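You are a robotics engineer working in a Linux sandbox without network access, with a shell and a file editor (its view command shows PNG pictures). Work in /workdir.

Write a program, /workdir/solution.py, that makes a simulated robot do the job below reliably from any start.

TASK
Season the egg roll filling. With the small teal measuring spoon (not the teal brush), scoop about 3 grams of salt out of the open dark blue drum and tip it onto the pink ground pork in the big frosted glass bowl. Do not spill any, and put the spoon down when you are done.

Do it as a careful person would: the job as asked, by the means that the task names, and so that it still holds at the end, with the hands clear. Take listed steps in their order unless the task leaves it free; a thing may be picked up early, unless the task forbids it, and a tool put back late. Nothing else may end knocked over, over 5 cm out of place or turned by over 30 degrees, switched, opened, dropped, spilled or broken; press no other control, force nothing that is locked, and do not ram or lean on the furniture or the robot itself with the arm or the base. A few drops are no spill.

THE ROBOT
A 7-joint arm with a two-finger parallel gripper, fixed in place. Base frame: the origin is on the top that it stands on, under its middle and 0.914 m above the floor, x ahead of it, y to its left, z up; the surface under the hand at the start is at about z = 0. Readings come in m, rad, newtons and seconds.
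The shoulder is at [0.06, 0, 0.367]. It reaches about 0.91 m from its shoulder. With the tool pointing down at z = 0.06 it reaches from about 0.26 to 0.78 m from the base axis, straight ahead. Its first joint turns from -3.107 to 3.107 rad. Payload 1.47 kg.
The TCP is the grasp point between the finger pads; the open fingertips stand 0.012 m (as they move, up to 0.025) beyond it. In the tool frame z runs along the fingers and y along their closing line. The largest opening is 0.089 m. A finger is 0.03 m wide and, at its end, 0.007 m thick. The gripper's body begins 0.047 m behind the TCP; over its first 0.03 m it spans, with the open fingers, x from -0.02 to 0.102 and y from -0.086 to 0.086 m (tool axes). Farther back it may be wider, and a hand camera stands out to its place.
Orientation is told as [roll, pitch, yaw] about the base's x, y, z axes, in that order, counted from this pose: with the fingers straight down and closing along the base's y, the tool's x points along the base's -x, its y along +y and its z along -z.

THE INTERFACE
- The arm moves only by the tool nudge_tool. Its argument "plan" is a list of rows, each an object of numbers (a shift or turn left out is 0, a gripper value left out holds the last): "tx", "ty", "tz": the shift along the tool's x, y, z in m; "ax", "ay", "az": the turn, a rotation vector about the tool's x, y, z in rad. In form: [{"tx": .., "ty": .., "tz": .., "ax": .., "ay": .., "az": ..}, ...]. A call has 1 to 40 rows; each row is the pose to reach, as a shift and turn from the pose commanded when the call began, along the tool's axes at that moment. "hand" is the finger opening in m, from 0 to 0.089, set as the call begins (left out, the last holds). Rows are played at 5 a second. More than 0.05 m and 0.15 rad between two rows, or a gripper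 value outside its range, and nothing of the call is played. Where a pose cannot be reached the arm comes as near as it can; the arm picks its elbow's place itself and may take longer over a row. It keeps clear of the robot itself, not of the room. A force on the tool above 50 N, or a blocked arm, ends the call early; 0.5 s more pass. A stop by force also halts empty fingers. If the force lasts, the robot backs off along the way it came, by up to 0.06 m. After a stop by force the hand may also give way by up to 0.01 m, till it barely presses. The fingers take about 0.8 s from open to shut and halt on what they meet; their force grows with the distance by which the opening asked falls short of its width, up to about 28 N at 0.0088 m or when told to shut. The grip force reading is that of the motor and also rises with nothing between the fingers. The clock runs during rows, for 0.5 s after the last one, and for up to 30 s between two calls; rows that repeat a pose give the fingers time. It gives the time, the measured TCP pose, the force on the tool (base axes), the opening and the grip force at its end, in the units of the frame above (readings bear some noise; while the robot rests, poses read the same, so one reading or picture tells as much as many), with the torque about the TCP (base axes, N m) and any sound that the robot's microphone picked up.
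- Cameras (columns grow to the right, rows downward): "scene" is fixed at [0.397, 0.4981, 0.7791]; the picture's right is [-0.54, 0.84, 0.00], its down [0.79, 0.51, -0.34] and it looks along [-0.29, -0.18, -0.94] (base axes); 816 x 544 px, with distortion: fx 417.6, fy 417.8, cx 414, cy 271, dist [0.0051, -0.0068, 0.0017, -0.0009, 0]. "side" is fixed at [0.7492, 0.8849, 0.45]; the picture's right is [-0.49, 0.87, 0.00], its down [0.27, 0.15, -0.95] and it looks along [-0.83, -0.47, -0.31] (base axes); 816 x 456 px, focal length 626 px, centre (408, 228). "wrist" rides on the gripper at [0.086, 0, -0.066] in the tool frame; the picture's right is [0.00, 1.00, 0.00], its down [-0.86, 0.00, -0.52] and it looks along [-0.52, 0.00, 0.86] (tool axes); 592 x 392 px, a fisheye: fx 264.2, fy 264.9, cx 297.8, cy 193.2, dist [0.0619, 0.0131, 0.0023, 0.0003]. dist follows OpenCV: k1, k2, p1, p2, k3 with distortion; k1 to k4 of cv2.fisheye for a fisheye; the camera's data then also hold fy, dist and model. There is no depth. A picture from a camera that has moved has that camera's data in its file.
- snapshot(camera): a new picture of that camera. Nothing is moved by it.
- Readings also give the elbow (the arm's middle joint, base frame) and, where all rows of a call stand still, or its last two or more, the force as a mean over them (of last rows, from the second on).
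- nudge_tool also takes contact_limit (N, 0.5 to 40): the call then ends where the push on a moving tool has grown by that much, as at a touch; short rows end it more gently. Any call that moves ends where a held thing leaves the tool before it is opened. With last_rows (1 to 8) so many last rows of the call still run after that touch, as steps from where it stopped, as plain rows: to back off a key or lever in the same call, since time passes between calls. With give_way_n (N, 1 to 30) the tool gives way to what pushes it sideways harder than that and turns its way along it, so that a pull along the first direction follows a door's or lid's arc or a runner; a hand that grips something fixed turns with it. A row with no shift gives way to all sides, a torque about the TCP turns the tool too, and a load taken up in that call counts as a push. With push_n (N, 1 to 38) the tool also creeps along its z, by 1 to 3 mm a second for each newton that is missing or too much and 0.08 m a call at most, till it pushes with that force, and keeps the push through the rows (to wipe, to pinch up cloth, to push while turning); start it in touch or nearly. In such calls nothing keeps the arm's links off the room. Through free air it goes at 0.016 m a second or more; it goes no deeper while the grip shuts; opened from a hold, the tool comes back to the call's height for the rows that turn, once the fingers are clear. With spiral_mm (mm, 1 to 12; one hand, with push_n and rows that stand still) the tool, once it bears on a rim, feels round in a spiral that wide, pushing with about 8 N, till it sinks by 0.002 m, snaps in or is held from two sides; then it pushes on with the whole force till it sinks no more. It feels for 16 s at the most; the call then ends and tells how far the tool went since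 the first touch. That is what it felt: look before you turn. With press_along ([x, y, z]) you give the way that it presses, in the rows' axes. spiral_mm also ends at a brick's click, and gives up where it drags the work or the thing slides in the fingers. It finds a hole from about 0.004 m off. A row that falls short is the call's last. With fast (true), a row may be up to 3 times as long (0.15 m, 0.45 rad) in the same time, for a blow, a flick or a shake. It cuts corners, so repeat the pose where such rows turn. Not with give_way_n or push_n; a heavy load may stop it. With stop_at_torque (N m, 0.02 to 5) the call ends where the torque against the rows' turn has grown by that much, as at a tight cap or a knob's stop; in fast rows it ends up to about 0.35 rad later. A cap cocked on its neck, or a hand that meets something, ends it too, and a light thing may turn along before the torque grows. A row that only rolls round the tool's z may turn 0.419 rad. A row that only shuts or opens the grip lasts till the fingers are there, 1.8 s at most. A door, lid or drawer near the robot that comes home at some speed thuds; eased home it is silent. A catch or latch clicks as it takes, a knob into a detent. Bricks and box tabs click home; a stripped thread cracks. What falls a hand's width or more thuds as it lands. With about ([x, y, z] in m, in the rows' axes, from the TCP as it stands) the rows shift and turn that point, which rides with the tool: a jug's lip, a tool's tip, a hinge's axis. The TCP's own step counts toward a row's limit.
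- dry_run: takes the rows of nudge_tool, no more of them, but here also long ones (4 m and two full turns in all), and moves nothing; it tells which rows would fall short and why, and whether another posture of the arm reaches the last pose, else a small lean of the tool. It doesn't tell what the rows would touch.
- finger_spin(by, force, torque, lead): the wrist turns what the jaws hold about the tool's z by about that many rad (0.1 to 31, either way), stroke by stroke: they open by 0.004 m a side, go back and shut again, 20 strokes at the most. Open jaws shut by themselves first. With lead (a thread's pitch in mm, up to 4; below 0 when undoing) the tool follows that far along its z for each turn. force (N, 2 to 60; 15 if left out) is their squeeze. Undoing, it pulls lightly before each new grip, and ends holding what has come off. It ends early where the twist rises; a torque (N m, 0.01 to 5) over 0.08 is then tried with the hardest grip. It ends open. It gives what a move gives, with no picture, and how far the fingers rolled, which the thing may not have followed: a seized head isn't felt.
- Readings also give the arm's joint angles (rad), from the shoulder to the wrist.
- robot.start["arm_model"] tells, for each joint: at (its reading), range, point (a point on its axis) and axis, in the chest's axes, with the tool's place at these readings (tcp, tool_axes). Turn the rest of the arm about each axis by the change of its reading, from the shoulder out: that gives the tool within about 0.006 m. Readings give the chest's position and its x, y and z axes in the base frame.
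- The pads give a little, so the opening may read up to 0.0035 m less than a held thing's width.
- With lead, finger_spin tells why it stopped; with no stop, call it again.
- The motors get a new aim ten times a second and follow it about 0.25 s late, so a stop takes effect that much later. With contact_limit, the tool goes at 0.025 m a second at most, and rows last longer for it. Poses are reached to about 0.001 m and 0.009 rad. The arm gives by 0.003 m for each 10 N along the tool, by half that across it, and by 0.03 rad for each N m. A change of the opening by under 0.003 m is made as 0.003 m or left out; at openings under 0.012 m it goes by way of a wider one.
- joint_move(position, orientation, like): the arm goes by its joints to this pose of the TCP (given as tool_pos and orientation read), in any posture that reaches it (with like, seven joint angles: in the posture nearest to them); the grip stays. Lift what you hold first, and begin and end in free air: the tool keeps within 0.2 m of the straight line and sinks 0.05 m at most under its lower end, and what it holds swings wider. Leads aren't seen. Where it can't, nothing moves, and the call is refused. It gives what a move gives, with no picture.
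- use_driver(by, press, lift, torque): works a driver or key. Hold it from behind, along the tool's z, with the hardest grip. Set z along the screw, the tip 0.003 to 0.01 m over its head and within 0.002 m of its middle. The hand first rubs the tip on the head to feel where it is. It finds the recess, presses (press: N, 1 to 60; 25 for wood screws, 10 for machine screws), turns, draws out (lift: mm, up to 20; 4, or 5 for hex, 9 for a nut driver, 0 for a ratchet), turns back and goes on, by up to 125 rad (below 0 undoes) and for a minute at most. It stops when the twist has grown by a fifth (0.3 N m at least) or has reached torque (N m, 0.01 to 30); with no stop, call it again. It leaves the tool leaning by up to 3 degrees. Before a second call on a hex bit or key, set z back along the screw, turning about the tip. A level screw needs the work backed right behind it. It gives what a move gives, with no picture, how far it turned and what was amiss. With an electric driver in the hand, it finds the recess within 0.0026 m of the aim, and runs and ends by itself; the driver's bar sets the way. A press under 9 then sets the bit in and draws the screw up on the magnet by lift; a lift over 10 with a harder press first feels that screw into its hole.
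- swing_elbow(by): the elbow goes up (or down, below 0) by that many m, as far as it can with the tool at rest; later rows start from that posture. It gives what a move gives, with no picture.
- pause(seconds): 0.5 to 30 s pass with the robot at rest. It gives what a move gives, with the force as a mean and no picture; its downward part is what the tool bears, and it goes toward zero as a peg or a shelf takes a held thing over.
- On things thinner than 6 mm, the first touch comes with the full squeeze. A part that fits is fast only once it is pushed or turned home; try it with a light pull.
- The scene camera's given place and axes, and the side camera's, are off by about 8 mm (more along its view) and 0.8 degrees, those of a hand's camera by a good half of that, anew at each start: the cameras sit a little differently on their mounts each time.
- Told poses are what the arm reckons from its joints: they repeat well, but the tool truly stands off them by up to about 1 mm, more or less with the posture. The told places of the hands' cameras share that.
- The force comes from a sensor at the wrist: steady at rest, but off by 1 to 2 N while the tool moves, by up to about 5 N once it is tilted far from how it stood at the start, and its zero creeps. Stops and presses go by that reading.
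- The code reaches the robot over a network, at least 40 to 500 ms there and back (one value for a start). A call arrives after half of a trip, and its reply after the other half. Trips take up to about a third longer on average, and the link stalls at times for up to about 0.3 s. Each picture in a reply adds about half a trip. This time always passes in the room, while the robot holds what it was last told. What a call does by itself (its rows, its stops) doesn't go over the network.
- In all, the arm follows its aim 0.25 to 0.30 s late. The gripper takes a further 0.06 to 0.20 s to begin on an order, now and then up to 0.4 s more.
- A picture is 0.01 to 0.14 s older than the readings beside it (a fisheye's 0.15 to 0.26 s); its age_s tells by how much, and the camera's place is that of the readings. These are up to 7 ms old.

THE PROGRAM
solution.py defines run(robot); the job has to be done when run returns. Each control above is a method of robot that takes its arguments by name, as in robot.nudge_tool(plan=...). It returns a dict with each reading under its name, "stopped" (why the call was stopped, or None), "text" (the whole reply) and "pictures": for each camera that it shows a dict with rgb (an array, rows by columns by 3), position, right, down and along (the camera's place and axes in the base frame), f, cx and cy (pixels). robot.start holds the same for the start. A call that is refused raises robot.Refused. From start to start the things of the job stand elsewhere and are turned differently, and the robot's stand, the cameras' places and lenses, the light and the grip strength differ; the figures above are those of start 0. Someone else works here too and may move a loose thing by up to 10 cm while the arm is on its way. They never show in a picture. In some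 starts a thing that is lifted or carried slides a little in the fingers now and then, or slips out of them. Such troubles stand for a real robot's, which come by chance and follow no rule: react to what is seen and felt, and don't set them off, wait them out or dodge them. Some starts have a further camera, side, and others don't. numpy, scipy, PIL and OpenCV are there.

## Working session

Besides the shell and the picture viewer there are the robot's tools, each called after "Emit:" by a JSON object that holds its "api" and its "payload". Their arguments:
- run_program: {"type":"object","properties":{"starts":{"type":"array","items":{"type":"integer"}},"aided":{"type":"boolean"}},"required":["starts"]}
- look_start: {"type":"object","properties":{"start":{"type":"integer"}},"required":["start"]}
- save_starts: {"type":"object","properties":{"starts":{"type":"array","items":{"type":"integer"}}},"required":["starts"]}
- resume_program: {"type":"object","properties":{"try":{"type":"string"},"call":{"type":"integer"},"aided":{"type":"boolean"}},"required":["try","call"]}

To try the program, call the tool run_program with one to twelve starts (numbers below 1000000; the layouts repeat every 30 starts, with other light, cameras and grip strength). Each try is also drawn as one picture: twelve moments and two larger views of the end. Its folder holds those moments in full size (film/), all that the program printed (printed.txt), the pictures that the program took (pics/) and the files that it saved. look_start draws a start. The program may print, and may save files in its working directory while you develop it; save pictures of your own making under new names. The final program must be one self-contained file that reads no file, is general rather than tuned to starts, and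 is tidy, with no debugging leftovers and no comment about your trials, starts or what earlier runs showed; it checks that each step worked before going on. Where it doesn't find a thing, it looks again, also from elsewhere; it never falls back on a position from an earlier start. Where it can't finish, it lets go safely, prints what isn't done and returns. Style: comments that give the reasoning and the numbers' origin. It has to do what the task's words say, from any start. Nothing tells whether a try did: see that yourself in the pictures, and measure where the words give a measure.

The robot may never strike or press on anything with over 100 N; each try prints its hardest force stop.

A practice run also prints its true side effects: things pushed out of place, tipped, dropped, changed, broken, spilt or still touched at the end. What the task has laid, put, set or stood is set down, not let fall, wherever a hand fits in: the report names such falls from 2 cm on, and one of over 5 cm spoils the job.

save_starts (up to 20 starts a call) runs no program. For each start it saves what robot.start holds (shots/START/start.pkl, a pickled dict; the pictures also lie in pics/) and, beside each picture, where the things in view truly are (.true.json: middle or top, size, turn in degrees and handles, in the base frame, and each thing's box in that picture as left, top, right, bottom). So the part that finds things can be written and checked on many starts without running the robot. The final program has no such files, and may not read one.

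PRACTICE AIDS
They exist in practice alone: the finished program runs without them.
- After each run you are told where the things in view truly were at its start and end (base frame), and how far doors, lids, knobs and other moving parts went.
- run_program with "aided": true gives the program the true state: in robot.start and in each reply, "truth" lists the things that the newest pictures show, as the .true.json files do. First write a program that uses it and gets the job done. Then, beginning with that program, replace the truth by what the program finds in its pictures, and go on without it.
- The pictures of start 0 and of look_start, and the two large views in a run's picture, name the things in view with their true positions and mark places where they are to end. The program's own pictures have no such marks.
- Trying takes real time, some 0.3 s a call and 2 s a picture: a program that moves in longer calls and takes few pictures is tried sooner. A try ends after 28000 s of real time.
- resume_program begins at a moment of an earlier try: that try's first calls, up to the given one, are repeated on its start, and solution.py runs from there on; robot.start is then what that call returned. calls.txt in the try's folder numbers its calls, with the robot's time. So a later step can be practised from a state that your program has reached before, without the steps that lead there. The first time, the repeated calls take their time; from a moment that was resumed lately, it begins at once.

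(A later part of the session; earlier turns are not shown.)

```bash
cd /workdir && cat src/d_cam.py src/e_hand.py src/f_spoon.py
```

```text
# ------------------------------------------------------------------ pictures

class View:
    """A picture with its camera's model; mount corrects the told place of the camera."""

    def __init__(self, picture, mount=None):
        self.rgb = np.ascontiguousarray(picture["rgb"])
        u, _, vt = np.linalg.svd(np.column_stack([picture["right"], picture["down"], picture["along"]]))
        self.told = Pose(picture["position"], u @ vt)
        self.pose = self.told @ mount if mount else self.told
        self.focal = np.array([picture["f"], picture.get("fy", picture["f"])])
        self.middle = np.array([picture["cx"], picture["cy"]])
        self.fisheye = picture.get("model") == "fisheye"
        self.k = np.array(picture.get("dist", np.zeros(5)), float)
        self.usable = np.ones(self.rgb.shape[:2], np.uint8)
        if self.fisheye:   # the corners beyond the lens's circle are black
            v, u = np.indices(self.usable.shape)
            self.usable[np.hypot(u - self.middle[0], v - self.middle[1]) > 1.08 * self.focal[0]] = 0

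    def stretch(self, x):
        """The lens's radial factor at the squared angle (fisheye) or squared tangent x. The
        tangential terms of the fixed cameras are left out: these only tell where to look."""
        return np.polyval([*self.k[3::-1], 1] if self.fisheye else [self.k[4], self.k[1], self.k[0], 1], x)

    def pixels(self, points):
        local = (np.asarray(points, float) - self.pose.p) @ self.pose.R
        side = np.hypot(local[..., 0], local[..., 1]) + 1e-12
        out = np.arctan2(side, local[..., 2])
        out = out if self.fisheye else np.tan(np.minimum(out, 1.2))
        return local[..., :2] * (out * self.stretch(out ** 2) / side)[..., None] * self.focal + self.middle

    def rays(self, pixels):
        xy = (np.asarray(pixels, float) - self.middle) / self.focal
        seen = np.hypot(xy[..., 0], xy[..., 1]) + 1e-12
        out = seen
        for _ in range(10):
            out = seen / self.stretch(out ** 2)
        out = out if self.fisheye else np.arctan(out)
        return np.concatenate([xy * (np.sin(out) / seen)[..., None], np.cos(out)[..., None]], -1) @ self.pose.R.T

    def on_plane(self, pixels, z):
        rays = self.rays(pixels)
        return self.pose.p + rays * ((z - self.pose.p[2]) / np.minimum(rays[..., 2:], -1e-3))

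    def sample(self, points, image=None):
        """The picture (or an image made from it) at a 2-D array of points, and where that is valid."""
        uv = self.pixels(points).astype(np.float32)
        values = cv2.remap(self.rgb if image is None else image, uv, None, cv2.INTER_LINEAR)
        return values, cv2.remap(self.usable, uv, None, cv2.INTER_NEAREST) > 0

    def hide(self, solids, by=9):
        """Marks the outlines of convex solids (the hand, what it holds) as showing nothing."""
        hidden = np.zeros_like(self.usable)
        for points in solids:
            cv2.fillConvexPoly(hidden, cv2.convexHull(self.pixels(points).astype(np.int32)), 1)
        self.usable[cv2.dilate(hidden, np.ones((2 * by + 1,) * 2, np.uint8)) > 0] = 0

    @property
    def grey(self):
        return cv2.cvtColor(self.rgb, cv2.COLOR_RGB2GRAY)


def counter_matches(views):
    """For each pair of views (i, j), the pixels in both that show the same spots of the counter.

    The views are laid flat on z = 0, where the counter's pattern can differ by a small shift only."""
    cell, half, search = 0.0015, 13, 10
    wide = half + search
    grid = plane_grid(np.mean([view.pose.p for view in views], 0), 0.55, cell, 0.0)
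    flats, inner = [], []
    for view in views:
        flat, valid = view.sample(grid, view.grey)
        valid &= np.linalg.norm(grid - view.pose.p, axis=2) < 1.5 * view.pose.p[2]
        flats.append(flat)
        inner.append(ndimage.minimum_filter(valid, 2 * wide + 1, mode="constant")[::20, ::20])
    pairs = []
    for i, j in zip(*np.tril_indices(len(views), -1)):
        spots, shifts = [], []
        for x, y in np.argwhere(inner[i] & inner[j]) * 20:
            fit = cv2.matchTemplate(flats[j][x - wide:x + wide + 1, y - wide:y + wide + 1],
                                    flats[i][x - half:x + half + 1, y - half:y + half + 1], cv2.TM_CCOEFF_NORMED)
            u, v = np.unravel_index(fit.argmax(), fit.shape)
            if fit[u, v] < 0.8 or not (0 < u < 2 * search and 0 < v < 2 * search):
                continue
            before, after = np.array([fit[u - 1, v], fit[u, v - 1]]), np.array([fit[u + 1, v], fit[u, v + 1]])
            bend = 2 * fit[u, v] - before - after
            if bend.min() > 0.04:   # a sharp peak, not a stretch of some edge
                spots.append(grid[x, y])
                shifts.append([*(np.array([u, v]) - search + (after - before) / (2 * bend)) * cell, 0])
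        if spots:
            pairs.append((i, j, views[i].pixels(spots), views[j].pixels(np.add(spots, shifts))))
    return pairs


def align(views, mount, mount_free):
    """Corrects the views' poses till they agree on the counter, and gives the camera's mount.

    Each view may be off by the arm's 1 mm. With mount_free, a common part is fitted too: how
    the camera really sits on the hand, which is told to about 4 mm and 0.5 degrees only."""
    def ground(view, pixels):
        spots = view.on_plane(pixels, 0.0)
        reach = spots - view.pose.p
        slide = np.eye(3)[:2] - (reach[:, :2] / reach[:, 2:])[..., None] * UP
        swing = np.cross(np.eye(3), reach[:, None]).transpose(0, 2, 1)
        return spots[:, :2], np.concatenate([slide @ view.pose.R, slide @ swing @ view.pose.R], 2)

    n = len(views)
    common = [0.005] * 3 + [0.01] * 3 if mount_free else [1e-6] * 6
    prior = 1 / np.array(([0.0007] * 3 + [0.002] * 3) * n + common) ** 2
    x = np.zeros((n + 1, 6))
    for scales in ((4, 3, 2, 1.5, 1), (1, 0.7, 0.5, 0.4, 0.4, 0.4)):   # mm; raised things drop out
        pairs = counter_matches(views)
        for scale in scales:
            H, g = np.diag(prior), prior * x.ravel()
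            for i, j, in_i, in_j in pairs:
                (at_i, slope_i), (at_j, slope_j) = ground(views[i], in_i), ground(views[j], in_j)
                gap = at_i - at_j
                weight = 1 / (1 + (gap ** 2).sum(1) / (scale / 1000) ** 2) ** 2 / 0.001 ** 2
                J = np.concatenate([slope_i, -slope_j, slope_i - slope_j], 2)
                own = np.concatenate([np.arange(6) + 6 * k for k in (i, j, n)])
                H[np.ix_(own, own)] += np.einsum("n,nki,nkj->ij", weight, J, J)
                g[own] += np.einsum("n,nki,nk->i", weight, J, gap)
            x -= np.linalg.solve(H, g).reshape(-1, 6)
            for view, own in zip(views, x[:n] + x[n]):
                view.pose = view.told @ mount @ Pose(own[:3], turn(own[3:]))
    return mount @ Pose(x[n, :3], turn(x[n, 3:]))


def stereo_points(a, b):
    """Points of the surfaces that two views show, matched on a common downward image plane."""
    size, focal = 640, 250.0   # px: 52 degrees to each side at about the fisheye's own sharpness
    base = b.pose.p - a.pose.p
    x = base / np.linalg.norm(base)
    y = np.cross(-UP, x) / np.linalg.norm(np.cross(UP, x))
    v, u = (np.indices((size, size)) - size / 2) / focal
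    rays = u[..., None] * x + v[..., None] * y + np.cross(x, y)
    (left, valid), (right, valid_right) = (view.sample(view.pose.p + rays) for view in (a, b))
    spread = focal * np.linalg.norm(base)
    least, count = int(spread / a.pose.p[2]) - 5, 80   # from under the counter up to 0.3 m
    matcher = cv2.StereoSGBM_create(least, count, 5, P1=500, P2=3000, disp12MaxDiff=1, uniquenessRatio=8,
                                    speckleWindowSize=60, speckleRange=1, mode=cv2.STEREO_SGBM_MODE_HH)
    pad = ((0, 0), (least + count, 0), (0, 0))   # the matcher skips that many columns
    shift = matcher.compute(np.pad(left, pad), np.pad(right, pad))[:, least + count:] / 16
    rows, columns = np.indices(shift.shape)
    inner, inner_right = (ndimage.binary_erosion(m, iterations=4) for m in (valid, valid_right))
    valid = inner & (shift > max(least, 1)) & inner_right[rows, np.clip(columns - shift, 0, size - 1).astype(int)]
    return a.pose.p + rays[valid] * (spread / shift[valid])[:, None]


# ------------------------------------------------------------------ shapes of hand and spoon

CAMERA = np.array([0.086, 0.0, -0.066])   # in the tool frame


def box(x, y, z, spacing=0.011):
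    """Points on the faces of a box given by its three ranges."""
    sides = [np.linspace(lo, hi, max(2, int(np.ceil((hi - lo) / spacing)) + 1)) for lo, hi in (x, y, z)]
    points = np.stack(np.meshgrid(*sides, indexing="ij"), -1)
    face = np.ones(points.shape[:3], bool)
    face[1:-1, 1:-1, 1:-1] = False
    return points[face]


def fingertip(gap):
    """How far the fingertips stand beyond the TCP: 0.025 m shut, 0.012 m wide open, and by touch 1.3 mm more."""
    return 0.0263 - 0.013 * (gap / 0.089) ** 2


def pad_corner(gap, lean=1.0):
    """The spot of the pads, in the tool frame, that comes lowest when the hand leans that much."""
    return np.array([-0.013 * np.clip(lean / rad(15), -1, 1), 0, fingertip(gap)])


def finger_parts(gap):
    """Pad, knuckle and outer link of both fingers in the tool frame, as measured from the side."""
    tip, half = fingertip(gap), gap / 2
    parts = [box((-0.015, 0.015), (half, half + 0.008), (tip - 0.015, tip), 0.008),
             box((-0.015, 0.015), (half, half + 0.019), (tip - 0.072, tip - 0.015)),
             box((-0.006, 0.006), (half + 0.019, 0.056 + 0.35 * gap), (tip - 0.095, tip - 0.055))]
    return parts + [part * [1, -1, 1] for part in parts]


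def body_parts():
    """The rest of the hand in the tool frame: shell, rear box, camera, its bracket, and wrist."""
    around = np.array([heading(a) for a in np.arange(0, 2 * np.pi, np.pi / 10)])
    rounded = np.sign(around) * np.abs(around) ** 0.6
    shell = [rounded * [np.interp(z, (-0.157, -0.047), (0.039, 0.027)), 0.055, 0] + UP * z
             for z in np.linspace(-0.157, -0.047, 10)]
    wrist = [around * 0.043 + UP * z for z in np.arange(-0.27, -0.16, 0.015)]
    camera = box((-0.013, 0.013), (-0.016, 0.016), (-0.014, 0.014)) @ turn([0, rad(31), 0]) + [0.096, 0, -0.083]
    return [np.vstack(shell), box((-0.06, -0.03), (-0.02, 0.02), (-0.13, -0.087)), camera,
            np.linspace([0.04, 0, -0.13], [0.09, 0, -0.098], 6), np.vstack(wrist)]


# The spoon's frame: origin in the middle of the cup's rim, axes as in spoon_axes. The sizes are
# measured in close pictures; the handle's top lies in the plane of the rim.
CUP_RADIUS, CUP_DEPTH, HANDLE_END = 0.0155, 0.0145, 0.1145
REST_DIP = rad(-5)   # lying on the counter, it rests on the cup's bottom and the handle's end


def lying(cup, azimuth):
    """The pose of the spoon on the counter."""
    return Pose(level(cup, CUP_DEPTH), spoon_axes(azimuth, REST_DIP))


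def is_raised(spoon):
    """Whether it lies on or in something taller than the cutting board, as it may after a fall."""
    return spoon.p[2] > 0.04


def handle_width(back):
    return np.interp(back, (0.015, 0.106), (0.0104, 0.0166))


def spoon_outline():
    """Points round the spoon's edge in its own frame, in order."""
    cup = [CUP_RADIUS * heading(a) for a in rad(np.arange(-150, 151, 10))]
    side = [[-back, handle_width(back) / 2, 0] for back in np.linspace(0.018, 0.102, 15)]
    end = [[-0.1062, 0, 0] + 0.0083 * heading(a) for a in rad(np.arange(90, 271, 20))]
    return np.vstack([cup, side, end, np.multiply(side[::-1], [1, -1, 1])])


OUTLINE = spoon_outline()
SPOON_BODY = np.vstack([OUTLINE[::2], OUTLINE[:31:3] * 0.7 - UP * 0.009, [-UP * CUP_DEPTH]])


# ------------------------------------------------------------------ seeing the spoon

# How far the spoon may be off a guess, along and about its own axes (m, rad).
LYING = np.array([0.01, 0.01, 1e-5, 1e-4, 1e-4, 0.1])
LEVEL = np.array([0.01, 0.01, 0.01, 0.01, 0.03, 0.1])
FALLEN = np.array([0.01, 0.01, 0.02, 0.1, 0.3, 0.1])
HELD = np.array([0.01, 0.002, 0.0002, 0.03, 0.05, 0.03])   # it can only slide along its handle and droop


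def teal(view):
    """How far red lies below green and blue, in grey levels and as a share of the brightness.

    The spoon has a share of about 0.7, or 0.3 through the glass; grey things have about 0."""
    r, g, b = cv2.GaussianBlur(view.rgb.astype(np.float32), (0, 0), 0.7).transpose(2, 0, 1)
    excess = np.minimum(g, b) - r
    return excess, excess / (np.maximum(g, b) + 12)


def teal_edge_distance(view):
    """Pixels from the edge of teal things, below zero inside. The edge lies at half the excess."""
    excess, share = teal(view)
    strong = np.where(share > 0.22, excess, 0)
    inside = (excess > 0.45 * cv2.dilate(strong, np.ones((5, 5)))) & (cv2.dilate(strong, np.ones((3, 3))) > 12)
    inside = ndimage.binary_fill_holes(inside)
    signed = ndimage.distance_transform_edt(~inside) - ndimage.distance_transform_edt(inside)
    return ndimage.gaussian_filter(signed - 0.5 * np.sign(signed), 0.7)


def fit_spoon(views, guess, slack, pivot=None):
    """Moves the spoon's outline onto the teal edges in the views.

    slack is how far it may be off the guess, along and about its own axes; it turns about the
    pivot, or else about its cup. Gives the pose and, for each view, the share of the outline in
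    sight that lies on an edge."""
    about = np.zeros(3) if pivot is None else guess.inv().apply(pivot)
    fields = [teal_edge_distance(view) for view in views]
    seen = [view.sample(guess.apply(OUTLINE)[None])[1][0] for view in views]

    def pose_at(x):
        R = turn(x[3:] * slack[3:])
        return guess @ Pose(about + R @ (x[:3] * slack[:3] - about), R)

    def misses(x):
        points = pose_at(x).apply(OUTLINE)
        return [ndimage.map_coordinates(field, view.pixels(points[ok]).T[::-1], order=1, mode="nearest")
                for view, field, ok in zip(views, fields, seen)]

    def cost(x, scale):
        miss = np.concatenate(misses(x))
        return np.concatenate([miss / np.hypot(1, miss / scale), x])   # hidden stretches stop pulling

    x = np.zeros(6)
    for scale in (12, 4, 1.2):   # px
        x = least_squares(cost, x, args=(scale,), max_nfev=30).x
    return pose_at(x), np.array([(np.abs(m) < 1.3).sum() / max(len(m), 0.6 * len(OUTLINE)) for m in misses(x)])


def spoon_shapes(view, z):
    """Poses at the height z where the view shows a teal patch of about the spoon's shape."""
    cell, half = 0.002, 0.075
    excess, share = teal(view)
    grid = plane_grid(view.pose.p, 0.7, cell, z)
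    flat, valid = view.sample(grid, np.where(share > 0.18, excess, 0).astype(np.float32))
    flat *= valid
    patches, count = ndimage.label(flat > 25)
    found = []
    for index in range(1, count + 1):
        spots, weights = grid[patches == index], flat[patches == index]
        if not 0.0007 < len(spots) * cell ** 2 < 0.005:   # m2; the spoon covers 0.002
            continue
        middle = spots.mean(0)
        long_way = azimuth_of(np.linalg.svd(spots - middle, full_matrices=False)[2][0])
        near = view.sample(plane_grid(middle, half + 0.04, cell, z), excess)[0].clip(0, np.median(weights))
        best = (0, None)
        for azimuth in np.add.outer([0, np.pi], rad(np.arange(-6, 7, 3))).ravel() + long_way:
            shape = np.zeros((2 * round(half / cell) + 1,) * 2, np.uint8)
            edge = ((OUTLINE + [0.05, 0, 0]) @ spoon_axes(azimuth).T)[:, 1::-1] / cell + len(shape) // 2
            cv2.fillPoly(shape, [np.rint(edge * 16).astype(np.int32)], 255, cv2.LINE_AA, 4)
            fit = cv2.matchTemplate(near, shape.astype(np.float32), cv2.TM_CCOEFF_NORMED)
            shift = (np.array(np.unravel_index(fit.argmax(), fit.shape)) - len(fit) // 2) * cell
            if fit.max() > best[0]:
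                cup = level(middle[:2] + shift, z) + 0.05 * heading(azimuth)
                best = (fit.max(), Pose(cup, spoon_axes(azimuth, REST_DIP)))
        if best[0] > 0.55:
            found.append(best)
    return found


def find_spoon(views, vessel=None):
    """The pose of the spoon that at least two of the views agree on, or None.

    It is looked for on the counter and the board; or, given a vessel's place, fallen into that.
    The brush is teal too, but has another outline and leans in its cup."""
    z, slack, least = (0.01, LEVEL, 0.75) if vessel is None else (FOOD_TOP, FALLEN, 0.85)
    tried, best = [], (0, None)
    for _, guess in sorted((guess for view in views for guess in spoon_shapes(view, z)), key=lambda pair: -pair[0]):
        if any(apart(guess.p, other.p) < 0.015 for other in tried) or len(tried) > 5:
            continue
        tried.append(guess)
        pose, shares = fit_spoon(views, guess, slack)
        clear = [view for view, share in zip(views, shares) if share > least]
        likely = not is_raised(pose) if vessel is None else is_raised(pose) and apart(pose.p, vessel) < BOWL_RADIUS
        if likely and len(clear) >= 2 and np.sort(shares)[-2:].sum() > best[0]:
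            flat = pose.p[2] < CUP_DEPTH + 0.01   # on the counter, whose height is known better than it is seen
            pose = lying(pose.p, azimuth_of(pose.R[:, 0])) if flat else pose
            best = (np.sort(shares)[-2:].sum(), fit_spoon(clear, pose, LYING if flat else slack)[0])
    return best[1]


def count_grains(view, spoon):
    """How many grains lie in the level cup, to about one grain.

    It is the mean of two counts that err in different ways: the bright spots of a grain's size
    (6 mm), and the area that isn't teal, of which each grain covers 24.4 mm2."""
    cell = 0.0003
    grid = plane_grid([0, 0], CUP_RADIUS + 0.004, cell, 0)
    from_rim = CUP_RADIUS - np.linalg.norm(grid, axis=2)
    flat, valid = view.sample(spoon.apply(grid))
    inside = valid & (from_rim > 0.001)
    red = flat[..., 0].astype(float)
    ratio = red / (flat[..., 1:].mean(2) + 5)
    bare = np.percentile(ratio[from_rim > 0.001], 15)   # the cup's own colour in this light
    white = (ratio - bare) / (1 - bare)
    area = ndimage.binary_opening(inside & (white > 0.55), iterations=3).sum() * cell ** 2
    spots = -ndimage.gaussian_laplace(red * (from_rim > cell), 0.0012 / cell)
    near = np.linalg.norm(plane_grid([0, 0], 6, 1, 0), axis=2) <= 6
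    peaks = (spots == ndimage.maximum_filter(spots, footprint=near)) & (spots > 0) & inside
    return (area / 24.4e-6 + (peaks & (ndimage.gaussian_filter(white, 2) > 0.75)).sum()) / 2
```

```bash
cd /workdir && cat src/g_room.py src/h_plan.py
```

```text
# ------------------------------------------------------------------ the counter and what is on it

# Sizes of the two vessels, measured in stereo pictures; both rims are level circles.
DRUM_RADIUS, DRUM_TOP = 0.045, 0.128
BOWL_RADIUS, BOWL_TOP = 0.168, 0.141
FOOD_RADIUS, FOOD_TOP = 0.125, 0.115


def rim_near(views, guess, radius, z, half):
    """The middle of the level circle near the guess that the views' edges follow best, and how well.

    Each edge votes with its direction alone, so the faint rim of the glass counts like any other.
    At the rim's height only the rim falls in the same place in all views."""
    cell = radius / 45 if radius < 0.1 else 0.0015
    grid = plane_grid(guess, half + radius + 4 * cell, cell, z)
    votes, count = np.zeros(grid.shape[:2], complex), np.zeros(grid.shape[:2])
    for view in views:
        flat, valid = view.sample(grid, view.grey)
        light = np.log(flat + 10.0)
        slope = sum(ndimage.gaussian_filter(light, 1.0, order) * unit for order, unit in (((1, 0), 1), ((0, 1), 1j)))
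        valid = ndimage.binary_erosion(valid, iterations=3, border_value=1)
        votes += valid * slope ** 2 / (np.abs(slope) ** 2 + 0.02 ** 2)
        count += valid
    votes /= np.maximum(count, 1)
    ring = plane_grid([0, 0], radius + 4 * cell, cell, 0) @ [1, 1j, 0]
    weight = np.exp(-0.5 * ((np.abs(ring) - radius) / (1.2 * cell)) ** 2)
    fit = fftconvolve(votes, weight * np.exp(-2j * np.angle(ring)) / weight.sum(), "valid").real
    peak = np.unravel_index(fit.argmax(), fit.shape)
    return level(np.add(guess[:2], (np.array(peak) - len(fit) // 2) * cell), 0.0), fit.max()


class Room:
    """Heights over the counter, from stereo pairs, and how far any point is from what stands there."""

    CELL = 0.005
    FLAT = 0.007   # m: the stereo heights of the bare counter stay under this

    def __init__(self, stations, centre):
        self.views = [view for station in stations for view in station]
        self.grid = plane_grid(centre, 1.25, self.CELL, 0.0)
        pairs = [pair for station in stations for pair in zip(station, station[1:] + station)]
        self.eyes, self.clouds = [a.pose.p for a, _ in pairs], [stereo_points(a, b) for a, b in pairs]
        self.heights = self.tops(self.clouds)
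        self.floor = self.tops([cloud[cloud[:, 2] < 0.035] for cloud in self.clouds])   # under overhangs too

    def index(self, points):
        return (np.asarray(points)[..., :2] - self.grid[0, 0, :2]) / self.CELL

    def cells(self, points):
        return tuple(np.clip(np.rint(self.index(points)).astype(int), 0, len(self.grid) - 1).T)

    def ceilings(self):
        """How high each spot can be at most, as lines of sight of two clouds have passed over it."""
        levels = np.arange(0.02, 0.37, 0.02)
        passes = np.zeros(levels.shape + self.heights.shape, np.uint8)
        for eye, cloud in zip(self.eyes, self.clouds):
            for layer, z in zip(passes, levels):
                rays = cloud[cloud[:, 2] < z - 0.015] - eye
                layer[self.cells(eye + rays * (z - eye[2]) / rays[:, 2:])] += 1
        passes[-1] = 2
        return ndimage.grey_opening(levels[(passes >= 2).argmax(0)], 5) - 0.03   # tall things are 25 mm wide

    def tops(self, clouds):
        """The height that two clouds, and a third of all that saw the spot, reach; -1 where unseen."""
        layers = np.full((len(clouds),) + self.grid.shape[:2], -1, np.float32)
        for layer, points in zip(layers, clouds):
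            np.maximum.at(layer, self.cells(points), points[:, 2])
        rank = np.maximum(1, (layers > -1).sum(0) // 3)
        tops = np.take_along_axis(-np.sort(-layers, 0), rank[None], 0)[0]
        usual = ndimage.median_filter(tops, 3)
        return np.where((usual < tops) | (tops == -1), usual, tops)   # lone spikes are mismatches

    def distances(self, place):
        return np.linalg.norm(self.grid[..., :2] - place[:2], axis=2)

    def share(self, inner, outer, low, high):
        """For each spot, the share of a ring about it that has heights between low and high."""
        ring = np.linalg.norm(plane_grid([0, 0], outer, self.CELL, 0), axis=2)
        ring = (ring >= inner) & (ring <= outer)
        return fftconvolve((self.heights > low) & (self.heights < high), ring / ring.sum(), "same")

    def peaks(self, score, least):
        """The places of the best scores, at least 0.1 m apart."""
        places = []
        while score.max() > least and len(places) < 5:
            places.append(self.grid[np.unravel_index(score.argmax(), score.shape)])
            score = np.where(self.distances(places[-1]) < 0.1, 0, score)
        return places

    def nearest_views(self, place, count=6):
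        return sorted(self.views, key=lambda view: apart(view.pose.p, place))[:count]

    def bowl_guesses(self):
        """Places with a wide heap of food just under the height of the bowl's rim."""
        return self.peaks(self.share(0, FOOD_RADIUS - 0.01, 0.09, 0.15) - self.share(0, BOWL_RADIUS, 0.16, 1), 0.3)

    def drum_guesses(self):
        """Places with a small raised floor, the salt, that stand clear of other tall things."""
        return self.peaks(self.share(0, 0.035, 0.05, 0.135) - self.share(0.06, 0.08, 0.05, 1), 0.4)

    def vessel(self, guesses, radius, top):
        """The guess, refined, at which a rim of that size is. True rims fit by 0.5 to 0.8, others by under 0.3."""
        fits = [rim_near(self.nearest_views(guess), guess, radius, top, 0.02 + radius / 4) for guess in guesses]
        return max(((fit, place) for place, fit in fits if fit > 0.4), key=lambda pair: pair[0], default=(0, None))[1]

    def salt_level(self, drum):
        return float(np.median(self.heights[(self.distances(drum) < 0.03) & (self.heights > 0)]))

    def take_out(self, spoon):
        """Clears the spoon from the map, down to what lies round it."""
        covered = np.zeros(self.heights.shape, np.uint8)
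        cv2.fillPoly(covered, [np.rint(self.index(spoon.apply(OUTLINE))[:, ::-1]).astype(np.int32)], 1)
        near = ndimage.distance_transform_edt(covered == 0) * self.CELL < 0.012
        for heights in (self.heights, self.floor):
            heights[near & (heights < spoon.p[2] + 0.008)] = max(spoon.p[2] - CUP_DEPTH - 0.004, 0)

    def carry_over(self, old, new, radius):
        """Follows a vessel that someone has moved."""
        spots = np.argwhere(self.distances(old) < radius + 0.012)
        tops = self.heights[tuple(spots.T)]
        self.heights[tuple(spots.T)] = 0.02
        moved = tuple((spots + np.rint((new - old)[:2] / self.CELL).astype(int)).T)
        self.heights[moved] = np.maximum(self.heights[moved], tops)

    def settle(self, bowl, drum, spoon):
        """Works out the distance to the nearest thing, and to the edge of the bare counter.

        Stereo sees the glass badly, and the hand may have to reach under its rim. So the bowl
        goes in as a solid of its own, by its outline as seen from the side. To get a fallen spoon
        out, it is hollow instead, down to 25 mm deep in the loose food."""
        heights = self.heights.copy()
        # What was not seen, and the top of what is tall, counts as high as it could be.
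        unsure = (heights == -1) | (heights > 0.1)
        heights[unsure] = np.maximum(heights, np.maximum(self.ceilings(), self.FLAT))[unsure]
        filled = FOOD_TOP - 0.025 if is_raised(spoon) else BOWL_TOP + 0.005
        for place, radius, top in ((np.zeros(2), 0.2, 0.12), (bowl, FOOD_RADIUS, filled)):   # the robot, the food
            heights[(self.distances(place) < radius) & (heights > top)] = top
        under_rim = (self.distances(bowl) >= FOOD_RADIUS) & (self.distances(bowl) < BOWL_RADIUS + 0.015)
        heights[under_rim] = np.where(self.floor > -1, self.floor, 0.017)[under_rim]
        heights[self.distances(drum) < DRUM_RADIUS + self.CELL / 2] = DRUM_TOP
        self.bare = ndimage.distance_transform_edt(np.abs(heights) < self.FLAT - 0.002) * self.CELL

        self.corner = np.maximum(np.rint(self.index((bowl + drum + spoon.p) / 3)).astype(int) - 125, 0)
        part = tuple(slice(first, first + 250) for first in self.corner)
        z = np.arange(0, 0.36, self.CELL)
        wall = np.interp(z, (0.016, 0.04, 0.07, 0.1, BOWL_TOP), (0.07, 0.1, 0.125, 0.146, BOWL_RADIUS))
        solid = heights[part][..., None] > np.maximum(z - self.CELL / 2, self.FLAT)
        # The robot's plate, 0.28 by 0.35 m, stands out from its round foot 0.07 m over the counter.
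        plate = (np.abs(self.grid[..., :2] - [0, 0.045]) < [0.152, 0.187]).all(2) & (heights < 0.125)
        solid[(plate & (self.distances(np.zeros(2)) > 0.135))[part]] &= z > 0.065
        outside = self.distances(bowl)[part][..., None] - wall
        solid |= (outside < 0.005) & (z < np.where(outside < -0.008, filled, BOWL_TOP + 0.005))
        inside = ndimage.distance_transform_edt(solid) - solid
        self.field = ((ndimage.distance_transform_edt(~solid) - inside) * self.CELL).astype(np.float32)

    def clearance(self, points):
        """Distance of each point from all that stands on the counter; the counter itself aside."""
        where = np.concatenate([self.index(points) - self.corner, points[..., 2:] / self.CELL], -1)
        inside = ndimage.map_coordinates(self.field, np.moveaxis(where, -1, 0), order=1, mode="nearest")
        return np.maximum(inside, points[..., 2] - 0.36)

    def bare_round(self, points):
        """How far the bare counter reaches round each point."""
        return ndimage.map_coordinates(self.bare, np.moveaxis(self.index(points), -1, 0), order=0)


def pork_spot(views, bowl):
    """The middle of the pork, or None.

    Colour casts and glare can make the pork white, so it is told from its neighbours: on the
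    scale from green (scallion) to purple (onion) it lies between them, and it is the one wide,
    even patch there."""
    cell = 0.002
    grid = plane_grid(bowl, BOWL_RADIUS, cell, FOOD_TOP)
    food = np.linalg.norm(grid[..., :2] - bowl[:2], axis=2) < FOOD_RADIUS - 0.005
    total, count = np.zeros(food.shape), np.zeros(food.shape)
    for view in views:
        flat, valid = view.sample(grid)
        valid &= food
        if valid.sum() > 0.7 * food.sum():
            r, g, b = cv2.GaussianBlur(flat.astype(np.float32), (0, 0), 2).transpose(2, 0, 1)
            purple = (b - g + 0.2 * (r - g)) / (r + g + b + 30)
            low, middle, high = np.percentile(purple[valid], (15, 50, 85))
            total += valid * (purple - middle) / (high - low + 1e-6)
            count += valid
    if not count.any():
        return None
    purple = total / np.maximum(count, 1)
    disc = np.linalg.norm(plane_grid([0, 0], 0.05, cell, 0), axis=2) <= 0.05   # the pork is 0.11 m wide
    even = max((fftconvolve((count > 0) * np.maximum(1 - np.abs(purple - tone) / 0.6, 0), disc / disc.sum(), "same")
                for tone in np.percentile(purple[count > 0], (25, 35, 45, 55))), key=np.max)
    return grid[even > even.max() - 0.02].mean(0) if even.max() > 0.6 else None


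# ------------------------------------------------------------------ planning

HELD_GAP = 0.016
SPARE_GAP = 0.011   # 5 mm on each side of the spoon: a wider opening needs more room for its fingers
PEEP_GAP = 0.045   # open enough for the camera to see the spoon between the fingers
TIPPED = rad(138)   # the grains cling: most leave at 110 degrees, the last at 135
SCOOP_DIPS = ((rad(55), 0.0), (rad(38), 0.3))   # with their costs; the flatter one reaches farther
DEEPEST = 0.018

Task = namedtuple("Task", "poses cost note")   # poses of the tool, the first one in free air
Plan = namedtuple("Plan", "merit lead task posture end")   # lead: the way to the task, None for a swing
Grasp = namedtuple("Grasp", "back azimuth lean roll")   # back from the cup; azimuth from the spoon's


def tool_azimuth(pose):
    return azimuth_of(pose.R[:, 1]) + np.pi / 2


def grasp_gap(grasp):
    return SPARE_GAP + (handle_width(grasp.back) if grasp.back else 2 * CUP_RADIUS)


def grasp_pose(spoon, grasp):
    """The tool with the lowest corner of its pads beside the grasped spot, on what bears the spoon."""
    R = tool_axes(azimuth_of(spoon.R[:, 0]) + grasp.azimuth, grasp.lean, grasp.roll)
    gap = grasp_gap(grasp)
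    corner = R @ pad_corner(gap, grasp.lean)
    lowest = (np.vstack(finger_parts(gap)) @ R[2]).min()
    spot = spoon.apply([-grasp.back, 0, 0])
    ground = spot[2] - 0.012 if is_raised(spoon) else spoon.apply(SPOON_BODY)[:, 2].min()
    return Pose(level(spot - corner, ground - lowest), R)


def scoop_path(drum, salt, azimuth, dip, depth):
    """Poses of the spoon for a stroke across the drum with the cup's middle that deep in the salt.

    It goes in steeply, as the handle has to pass the near rim, moves towards the far wall and
    levels out while it rises. That heaps the grains at the lip, so it then tilts back, which
    rolls them to the middle. It begins and ends level over the drum."""
    first, last, slope = (np.interp(dip, rad([38, 55]), pair)
                          for pair in ((0.013, -0.003), (0.024, 0.016), rad([35, 42])))
    keys = [(0.0, DRUM_TOP + 0.035, 0), (first - 0.008, salt + 0.018, dip), (first, salt - depth + 0.004, dip),
            (last, salt - depth, slope), (last + 0.002, salt + 0.002, rad(33)), (0.02, salt + 0.017, rad(22)),
            (0.016, DRUM_TOP + 0.004, rad(10)), (0.005, DRUM_TOP + 0.02, 0), (0.0, DRUM_TOP + 0.04, rad(-20)),
            (0.0, DRUM_TOP + 0.045, rad(-20)), (0.0, DRUM_TOP + 0.035, 0)]
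    return [Pose(level(drum + ahead * heading(azimuth), z), spoon_axes(azimuth, down)) for ahead, z, down in keys]


class Planner:
    """Finds ways for the tool that are clear of the room and that the arm can follow."""

    def __init__(self, model, room, daring=0.0):
        self.model, self.room, self.daring = model, room, daring
        self.body = np.vstack(body_parts())
        self.fingers = cache(lambda gap: np.vstack(finger_parts(HELD_GAP)[2::3] if gap is None else finger_parts(gap)))

    def room_left(self, poses, gap, hold=None):
        """What is left between the hand and the room on this way, beyond a margin that is 2 mm
        for fingers and spoon, which have to come close to things, and 6 mm for the rest.

        With no gap, the fingers' ends are left out: they go into the drum, which is solid in the map."""
        poses = poses[:1] + fill_in(poses, 0.015, 0.1)
        p, R = np.array([pose.p for pose in poses]), np.array([pose.R.T for pose in poses])
        near = np.vstack([self.fingers(gap), hold.apply(SPOON_BODY)]) if hold else self.fingers(gap)
        near, body = near @ R + p[:, None], self.body @ R + p[:, None]
        if body[..., 2].min() < 0.01:
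            return -1.0
        return self.daring + min(self.room.clearance(near).min() - 0.002, self.room.clearance(body).min() - 0.006)

    def forearm_clear(self, track):
        """For each path of a track, whether forearm and wrist stay off the room. The housings of
        their joints stand out from the line through them by up to 0.06 m."""
        joints = self.model.forward(track.reshape(-1, 7))[2]
        line = np.concatenate([np.linspace(joints[:, 3], joints[:, 5], 6), [(2 * joints[:, 5] + joints[:, 6]) / 3]])
        return (self.room.clearance(line) > 0.07).all(0).reshape(track.shape[:2]).all(0)

    def transits(self, a, b, gap, hold):
        """Ways from a to b, turning either way round, each at the lowest height that is clear."""
        shoulder = self.model.shoulder
        short = wrap(tool_azimuth(b) - tool_azimuth(a))
        rest = turn_vector(a.R.T @ turn(-UP * short) @ b.R)
        bearing = azimuth_of(a.p - shoulder)
        sweep = wrap(azimuth_of(b.p - shoulder) - bearing)
        ways = []
        for swing in (short, short - np.copysign(2 * np.pi, short)):
            if abs(swing) > rad(300):
                continue
            shares = np.linspace(0, 1, 2 + int(max(abs(swing), 3 * abs(sweep)) / 0.7))
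            radii = np.linspace(apart(a.p, shoulder), apart(b.p, shoulder), len(shares))
            across = [Pose(shoulder + radius * heading(bearing + share * sweep),
                           turn(UP * swing * share) @ a.R @ turn(rest * share))
                      for share, radius in zip(shares, radii)]
            for z in np.arange(max(a.p[2], b.p[2]), TRAVEL + 0.06, 0.03):
                way = [pose.at_height(z) for pose in across]
                if self.room_left(way, gap, hold) > 0.022:
                    ways.append(way)
                    break
        return ways

    def rank(self, leads, tasks, starts):
        """Plans for those of the ways that can be followed from their postures, the best first."""
        if not tasks:
            return []
        track, freedom = self.model.trace(np.array(starts), [(lead or []) + task.poses
                                                             for lead, task in zip(leads, tasks)])
        travel = np.abs(np.diff(track, axis=0)).max(2).sum(0)
        usable = (freedom > 0.05) & self.forearm_clear(track)
        flipped = track[-1, :, 5] < -0.7   # a wrist bent backwards has little range left for the work
        merit = np.minimum(freedom, 0.45) - 0.02 * travel - 0.2 * flipped
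        plans = [Plan(merit[i] - tasks[i].cost, leads[i], tasks[i], starts[i], track[-1, i])
                 for i in np.flatnonzero(usable)]
        return sorted(plans, key=lambda plan: -plan.merit)

    def by_transit(self, tasks, pose, posture, gap, hold):
        """Plans that carry the tool from the pose to a task on a path of our own."""
        pairs = [([pose] + way, task) for task in tasks for way in self.transits(pose, task.poses[0], gap, hold)]
        return self.rank([lead for lead, _ in pairs], [task for _, task in pairs], [posture] * len(pairs))

    def by_swing(self, tasks):
        """Plans that begin high above a task, in whichever posture suits it."""
        if not tasks:
            return []
        tasks = [task._replace(poses=[task.poses[0].at_height(max(TRAVEL, task.poses[0].p[2]))] + task.poses)
                 for task in tasks]
        seeds = np.array([self.model.seeds(task.poses[0].p) for task in tasks])
        owner = np.repeat(np.arange(len(tasks)), seeds.shape[1])
        q, there = self.model.solve(seeds.reshape(-1, 7), np.array([tasks[i].poses[0].p for i in owner]),
                                    np.array([tasks[i].poses[0].R for i in owner]), 30, ease=0.3)
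        kept = np.flatnonzero(there & (np.abs(q[:, 2]) < 1.2) & (q[:, 1] > -1.2))   # elbow up
        kept = kept[np.argsort(np.abs(q[kept, 2]))]   # of like postures, keep the most upright
        kept = kept[np.unique(np.column_stack([owner, np.rint(q[:, 4:] / 1.5)])[kept], axis=0, return_index=True)[1]]
        return self.rank([None] * len(kept), [tasks[i] for i in owner[kept]], q[kept])

    def approaches(self, pose, gap, hold, cost, note):
        """Tasks that come down on a pose at the counter: from straight above, or at a slant from
        the side. Their last 25 mm are straight down."""
        if self.room_left([pose, pose.shifted(0.025 * UP)], gap, hold) < 0:
            return []
        tasks = []
        for aside in (0.0, 0.06, 0.12):
            for way in rad(np.arange(0, 360 if aside else 1, 45)):
                entry = pose.shifted(0.13 * UP + aside * heading(way))
                poses = [entry, pose.shifted(0.025 * UP), pose]
                left = self.room_left(poses, gap, hold)
                if left > 0 and self.room_left([entry.at_height(TRAVEL), entry], PEEP_GAP, hold) > 0.005:
                    tasks.append(Task(poses, cost + aside + 25 * max(0.012 - left, 0), note))
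            if tasks and apart(pose.p, self.model.shoulder) > 0.3:   # nearer, the arm may need a slant
                break
        return sorted(tasks, key=lambda task: task.cost)[:8]

    def grasps(self, spoon, choices):
        """Tasks that take the lying spoon by one of the choices, which are pairs of grasp and cost."""
        tasks = []
        for grasp, cost in choices:
            pose = grasp_pose(spoon, grasp)
            hold = None if is_raised(spoon) else pose.inv() @ spoon   # the map can't part it from what it lies on
            tasks += self.approaches(pose, grasp_gap(grasp), hold, cost, grasp)
        return sorted(tasks, key=lambda task: task.cost)[:120]

    def grasp_room(self, spoon, choices):
        """The most room that one of the grasps has round the lying spoon."""
        return max(self.room_left([grasp_pose(spoon, grasp)], grasp_gap(grasp)) for grasp, _ in choices)

    def slides(self, spoon, choices):
        """Tasks that draw the spoon, by a corner of the shut fingers pressed into its cup, to where
        one of the grasps has room. The cup is round, so the hand may lean any way that is free."""
        goals = []
        for length, way in product((0.03, 0.05, 0.075, 0.1), rad(np.arange(0, 360, 22.5))):
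            path = fill_in([spoon, spoon.shifted(length * heading(way))], 0.01, 1)
            swept = np.array([pose.apply(SPOON_BODY) for pose in path])
            left = self.grasp_room(path[-1], choices) if self.room.clearance(swept).min() > 0.003 else -1
            if left > 0.004:
                rough = self.room.bare_round(np.array([pose.p for pose in path])).min() < 0.01
                goals.append((2 * length + 20 * max(0.02 - left, 0) + 0.3 * rough, path[-1]))
        tasks = []
        for azimuth, lean, roll in product(rad(np.arange(0, 360, 10)), rad([55, 42, 30, -35]), rad([0, -15, 15])):
            R = tool_axes(azimuth, lean, roll)
            pose = Pose(spoon.p - 0.009 * UP - R @ pad_corner(0.0, lean), R)
            for task in self.approaches(pose, 0.0, None, 0.4 * abs(roll), None)[:2]:
                for cost, goal in sorted(goals, key=lambda pair: pair[0])[:8]:
                    after = [pose.shifted(goal.p - spoon.p + z * UP) for z in (0, 0.13)]
                    if self.room_left([pose] + after, 0.0) > 0:
                        tasks.append(Task(task.poses + after, task.cost + cost, goal))
        return sorted(tasks, key=lambda task: task.cost)[:120]

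    def resting_places(self, near, azimuth):
        """Poses for the spoon with 2 cm of bare counter all round, with a cost; the nearest first."""
        spots = plane_grid(near, 0.4, 0.025, CUP_DEPTH).reshape(-1, 3)
        places = []
        for swing in rad(np.arange(-180, 180, 30)):
            R = spoon_axes(azimuth + swing, REST_DIP)
            cups = spots + 0.05 * heading(azimuth + swing)
            free = self.room.bare_round(cups[:, None] + OUTLINE[::4] @ R.T).min(1) >= 0.02
            places += [(2 * apart(spot, near) + 0.06 * abs(swing), Pose(cup, R))
                       for spot, cup in zip(spots[free], cups[free])]
        return sorted(places, key=lambda place: place[0])

    def resting_tilt(self, hold):
        """How the held spoon comes down, as seen from its lying pose. Where it has turned in the
        fingers, one end has to touch first, or the hand would meet the counter before it."""
        flat = lying(np.zeros(2), 0)
        for tilt in rad([0, 5, -5, 10, -10]):
            spoon = Pose(np.zeros(3), spoon_axes(0, REST_DIP + tilt))
            spoon = spoon.at_height(-spoon.apply(SPOON_BODY)[:, 2].min())
            if (spoon @ hold.inv()).apply(self.body)[:, 2].min() > 0.011:
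                break
        return flat.inv() @ spoon

    def scoops(self, drum, salt, hold):
        """Tasks that scoop at the greatest depth, one for each azimuth and dip that is clear."""
        tasks = []
        for azimuth, (dip, cost) in product(rad(np.arange(0, 360, 15)), SCOOP_DIPS):
            poses = [spoon @ hold.inv() for spoon in scoop_path(drum, salt, azimuth, dip, DEEPEST)]
            if self.room_left(poses, None) > 0.006:
                tasks.append(Task(poses, cost, (azimuth, dip)))
        return tasks

    def tips(self, target, highest, hold):
        """Tasks that turn the level spoon over about its cup, which stays above the target.

        The turn ends with the camera under the hand, as the fingers then needn't point upwards.
        The cup rises only as the camera comes down, and by then most of the grains have left."""
        tasks = []
        for azimuth, swing in product(rad(np.arange(0, 360, 40)), rad([-130, -90, -50, -15, 15, 50, 90, 130, 180])):
            ends = [Pose(target, spoon_axes(azimuth)), Pose(target, spoon_axes(azimuth + swing + np.pi, TIPPED))]
            poses, rise, early = [], 0.0, 0.0
            for spoon in ends[:1] + fill_in(ends, 1, 0.2):
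                pose = spoon @ hold.inv()
                while (target[2] + rise <= highest
                       and self.room_left(poses[-1:] + [pose.shifted(rise * UP)], HELD_GAP, hold) < 0.012):
                    rise += 0.01
                poses.append(pose.shifted(rise * UP))
                early = rise if spoon.R[2, 2] > np.cos(rad(118)) else early
            if target[2] + rise <= highest:
                tasks.append(Task(poses, 5 * early + 1.5 * rise, None))
        return tasks
```

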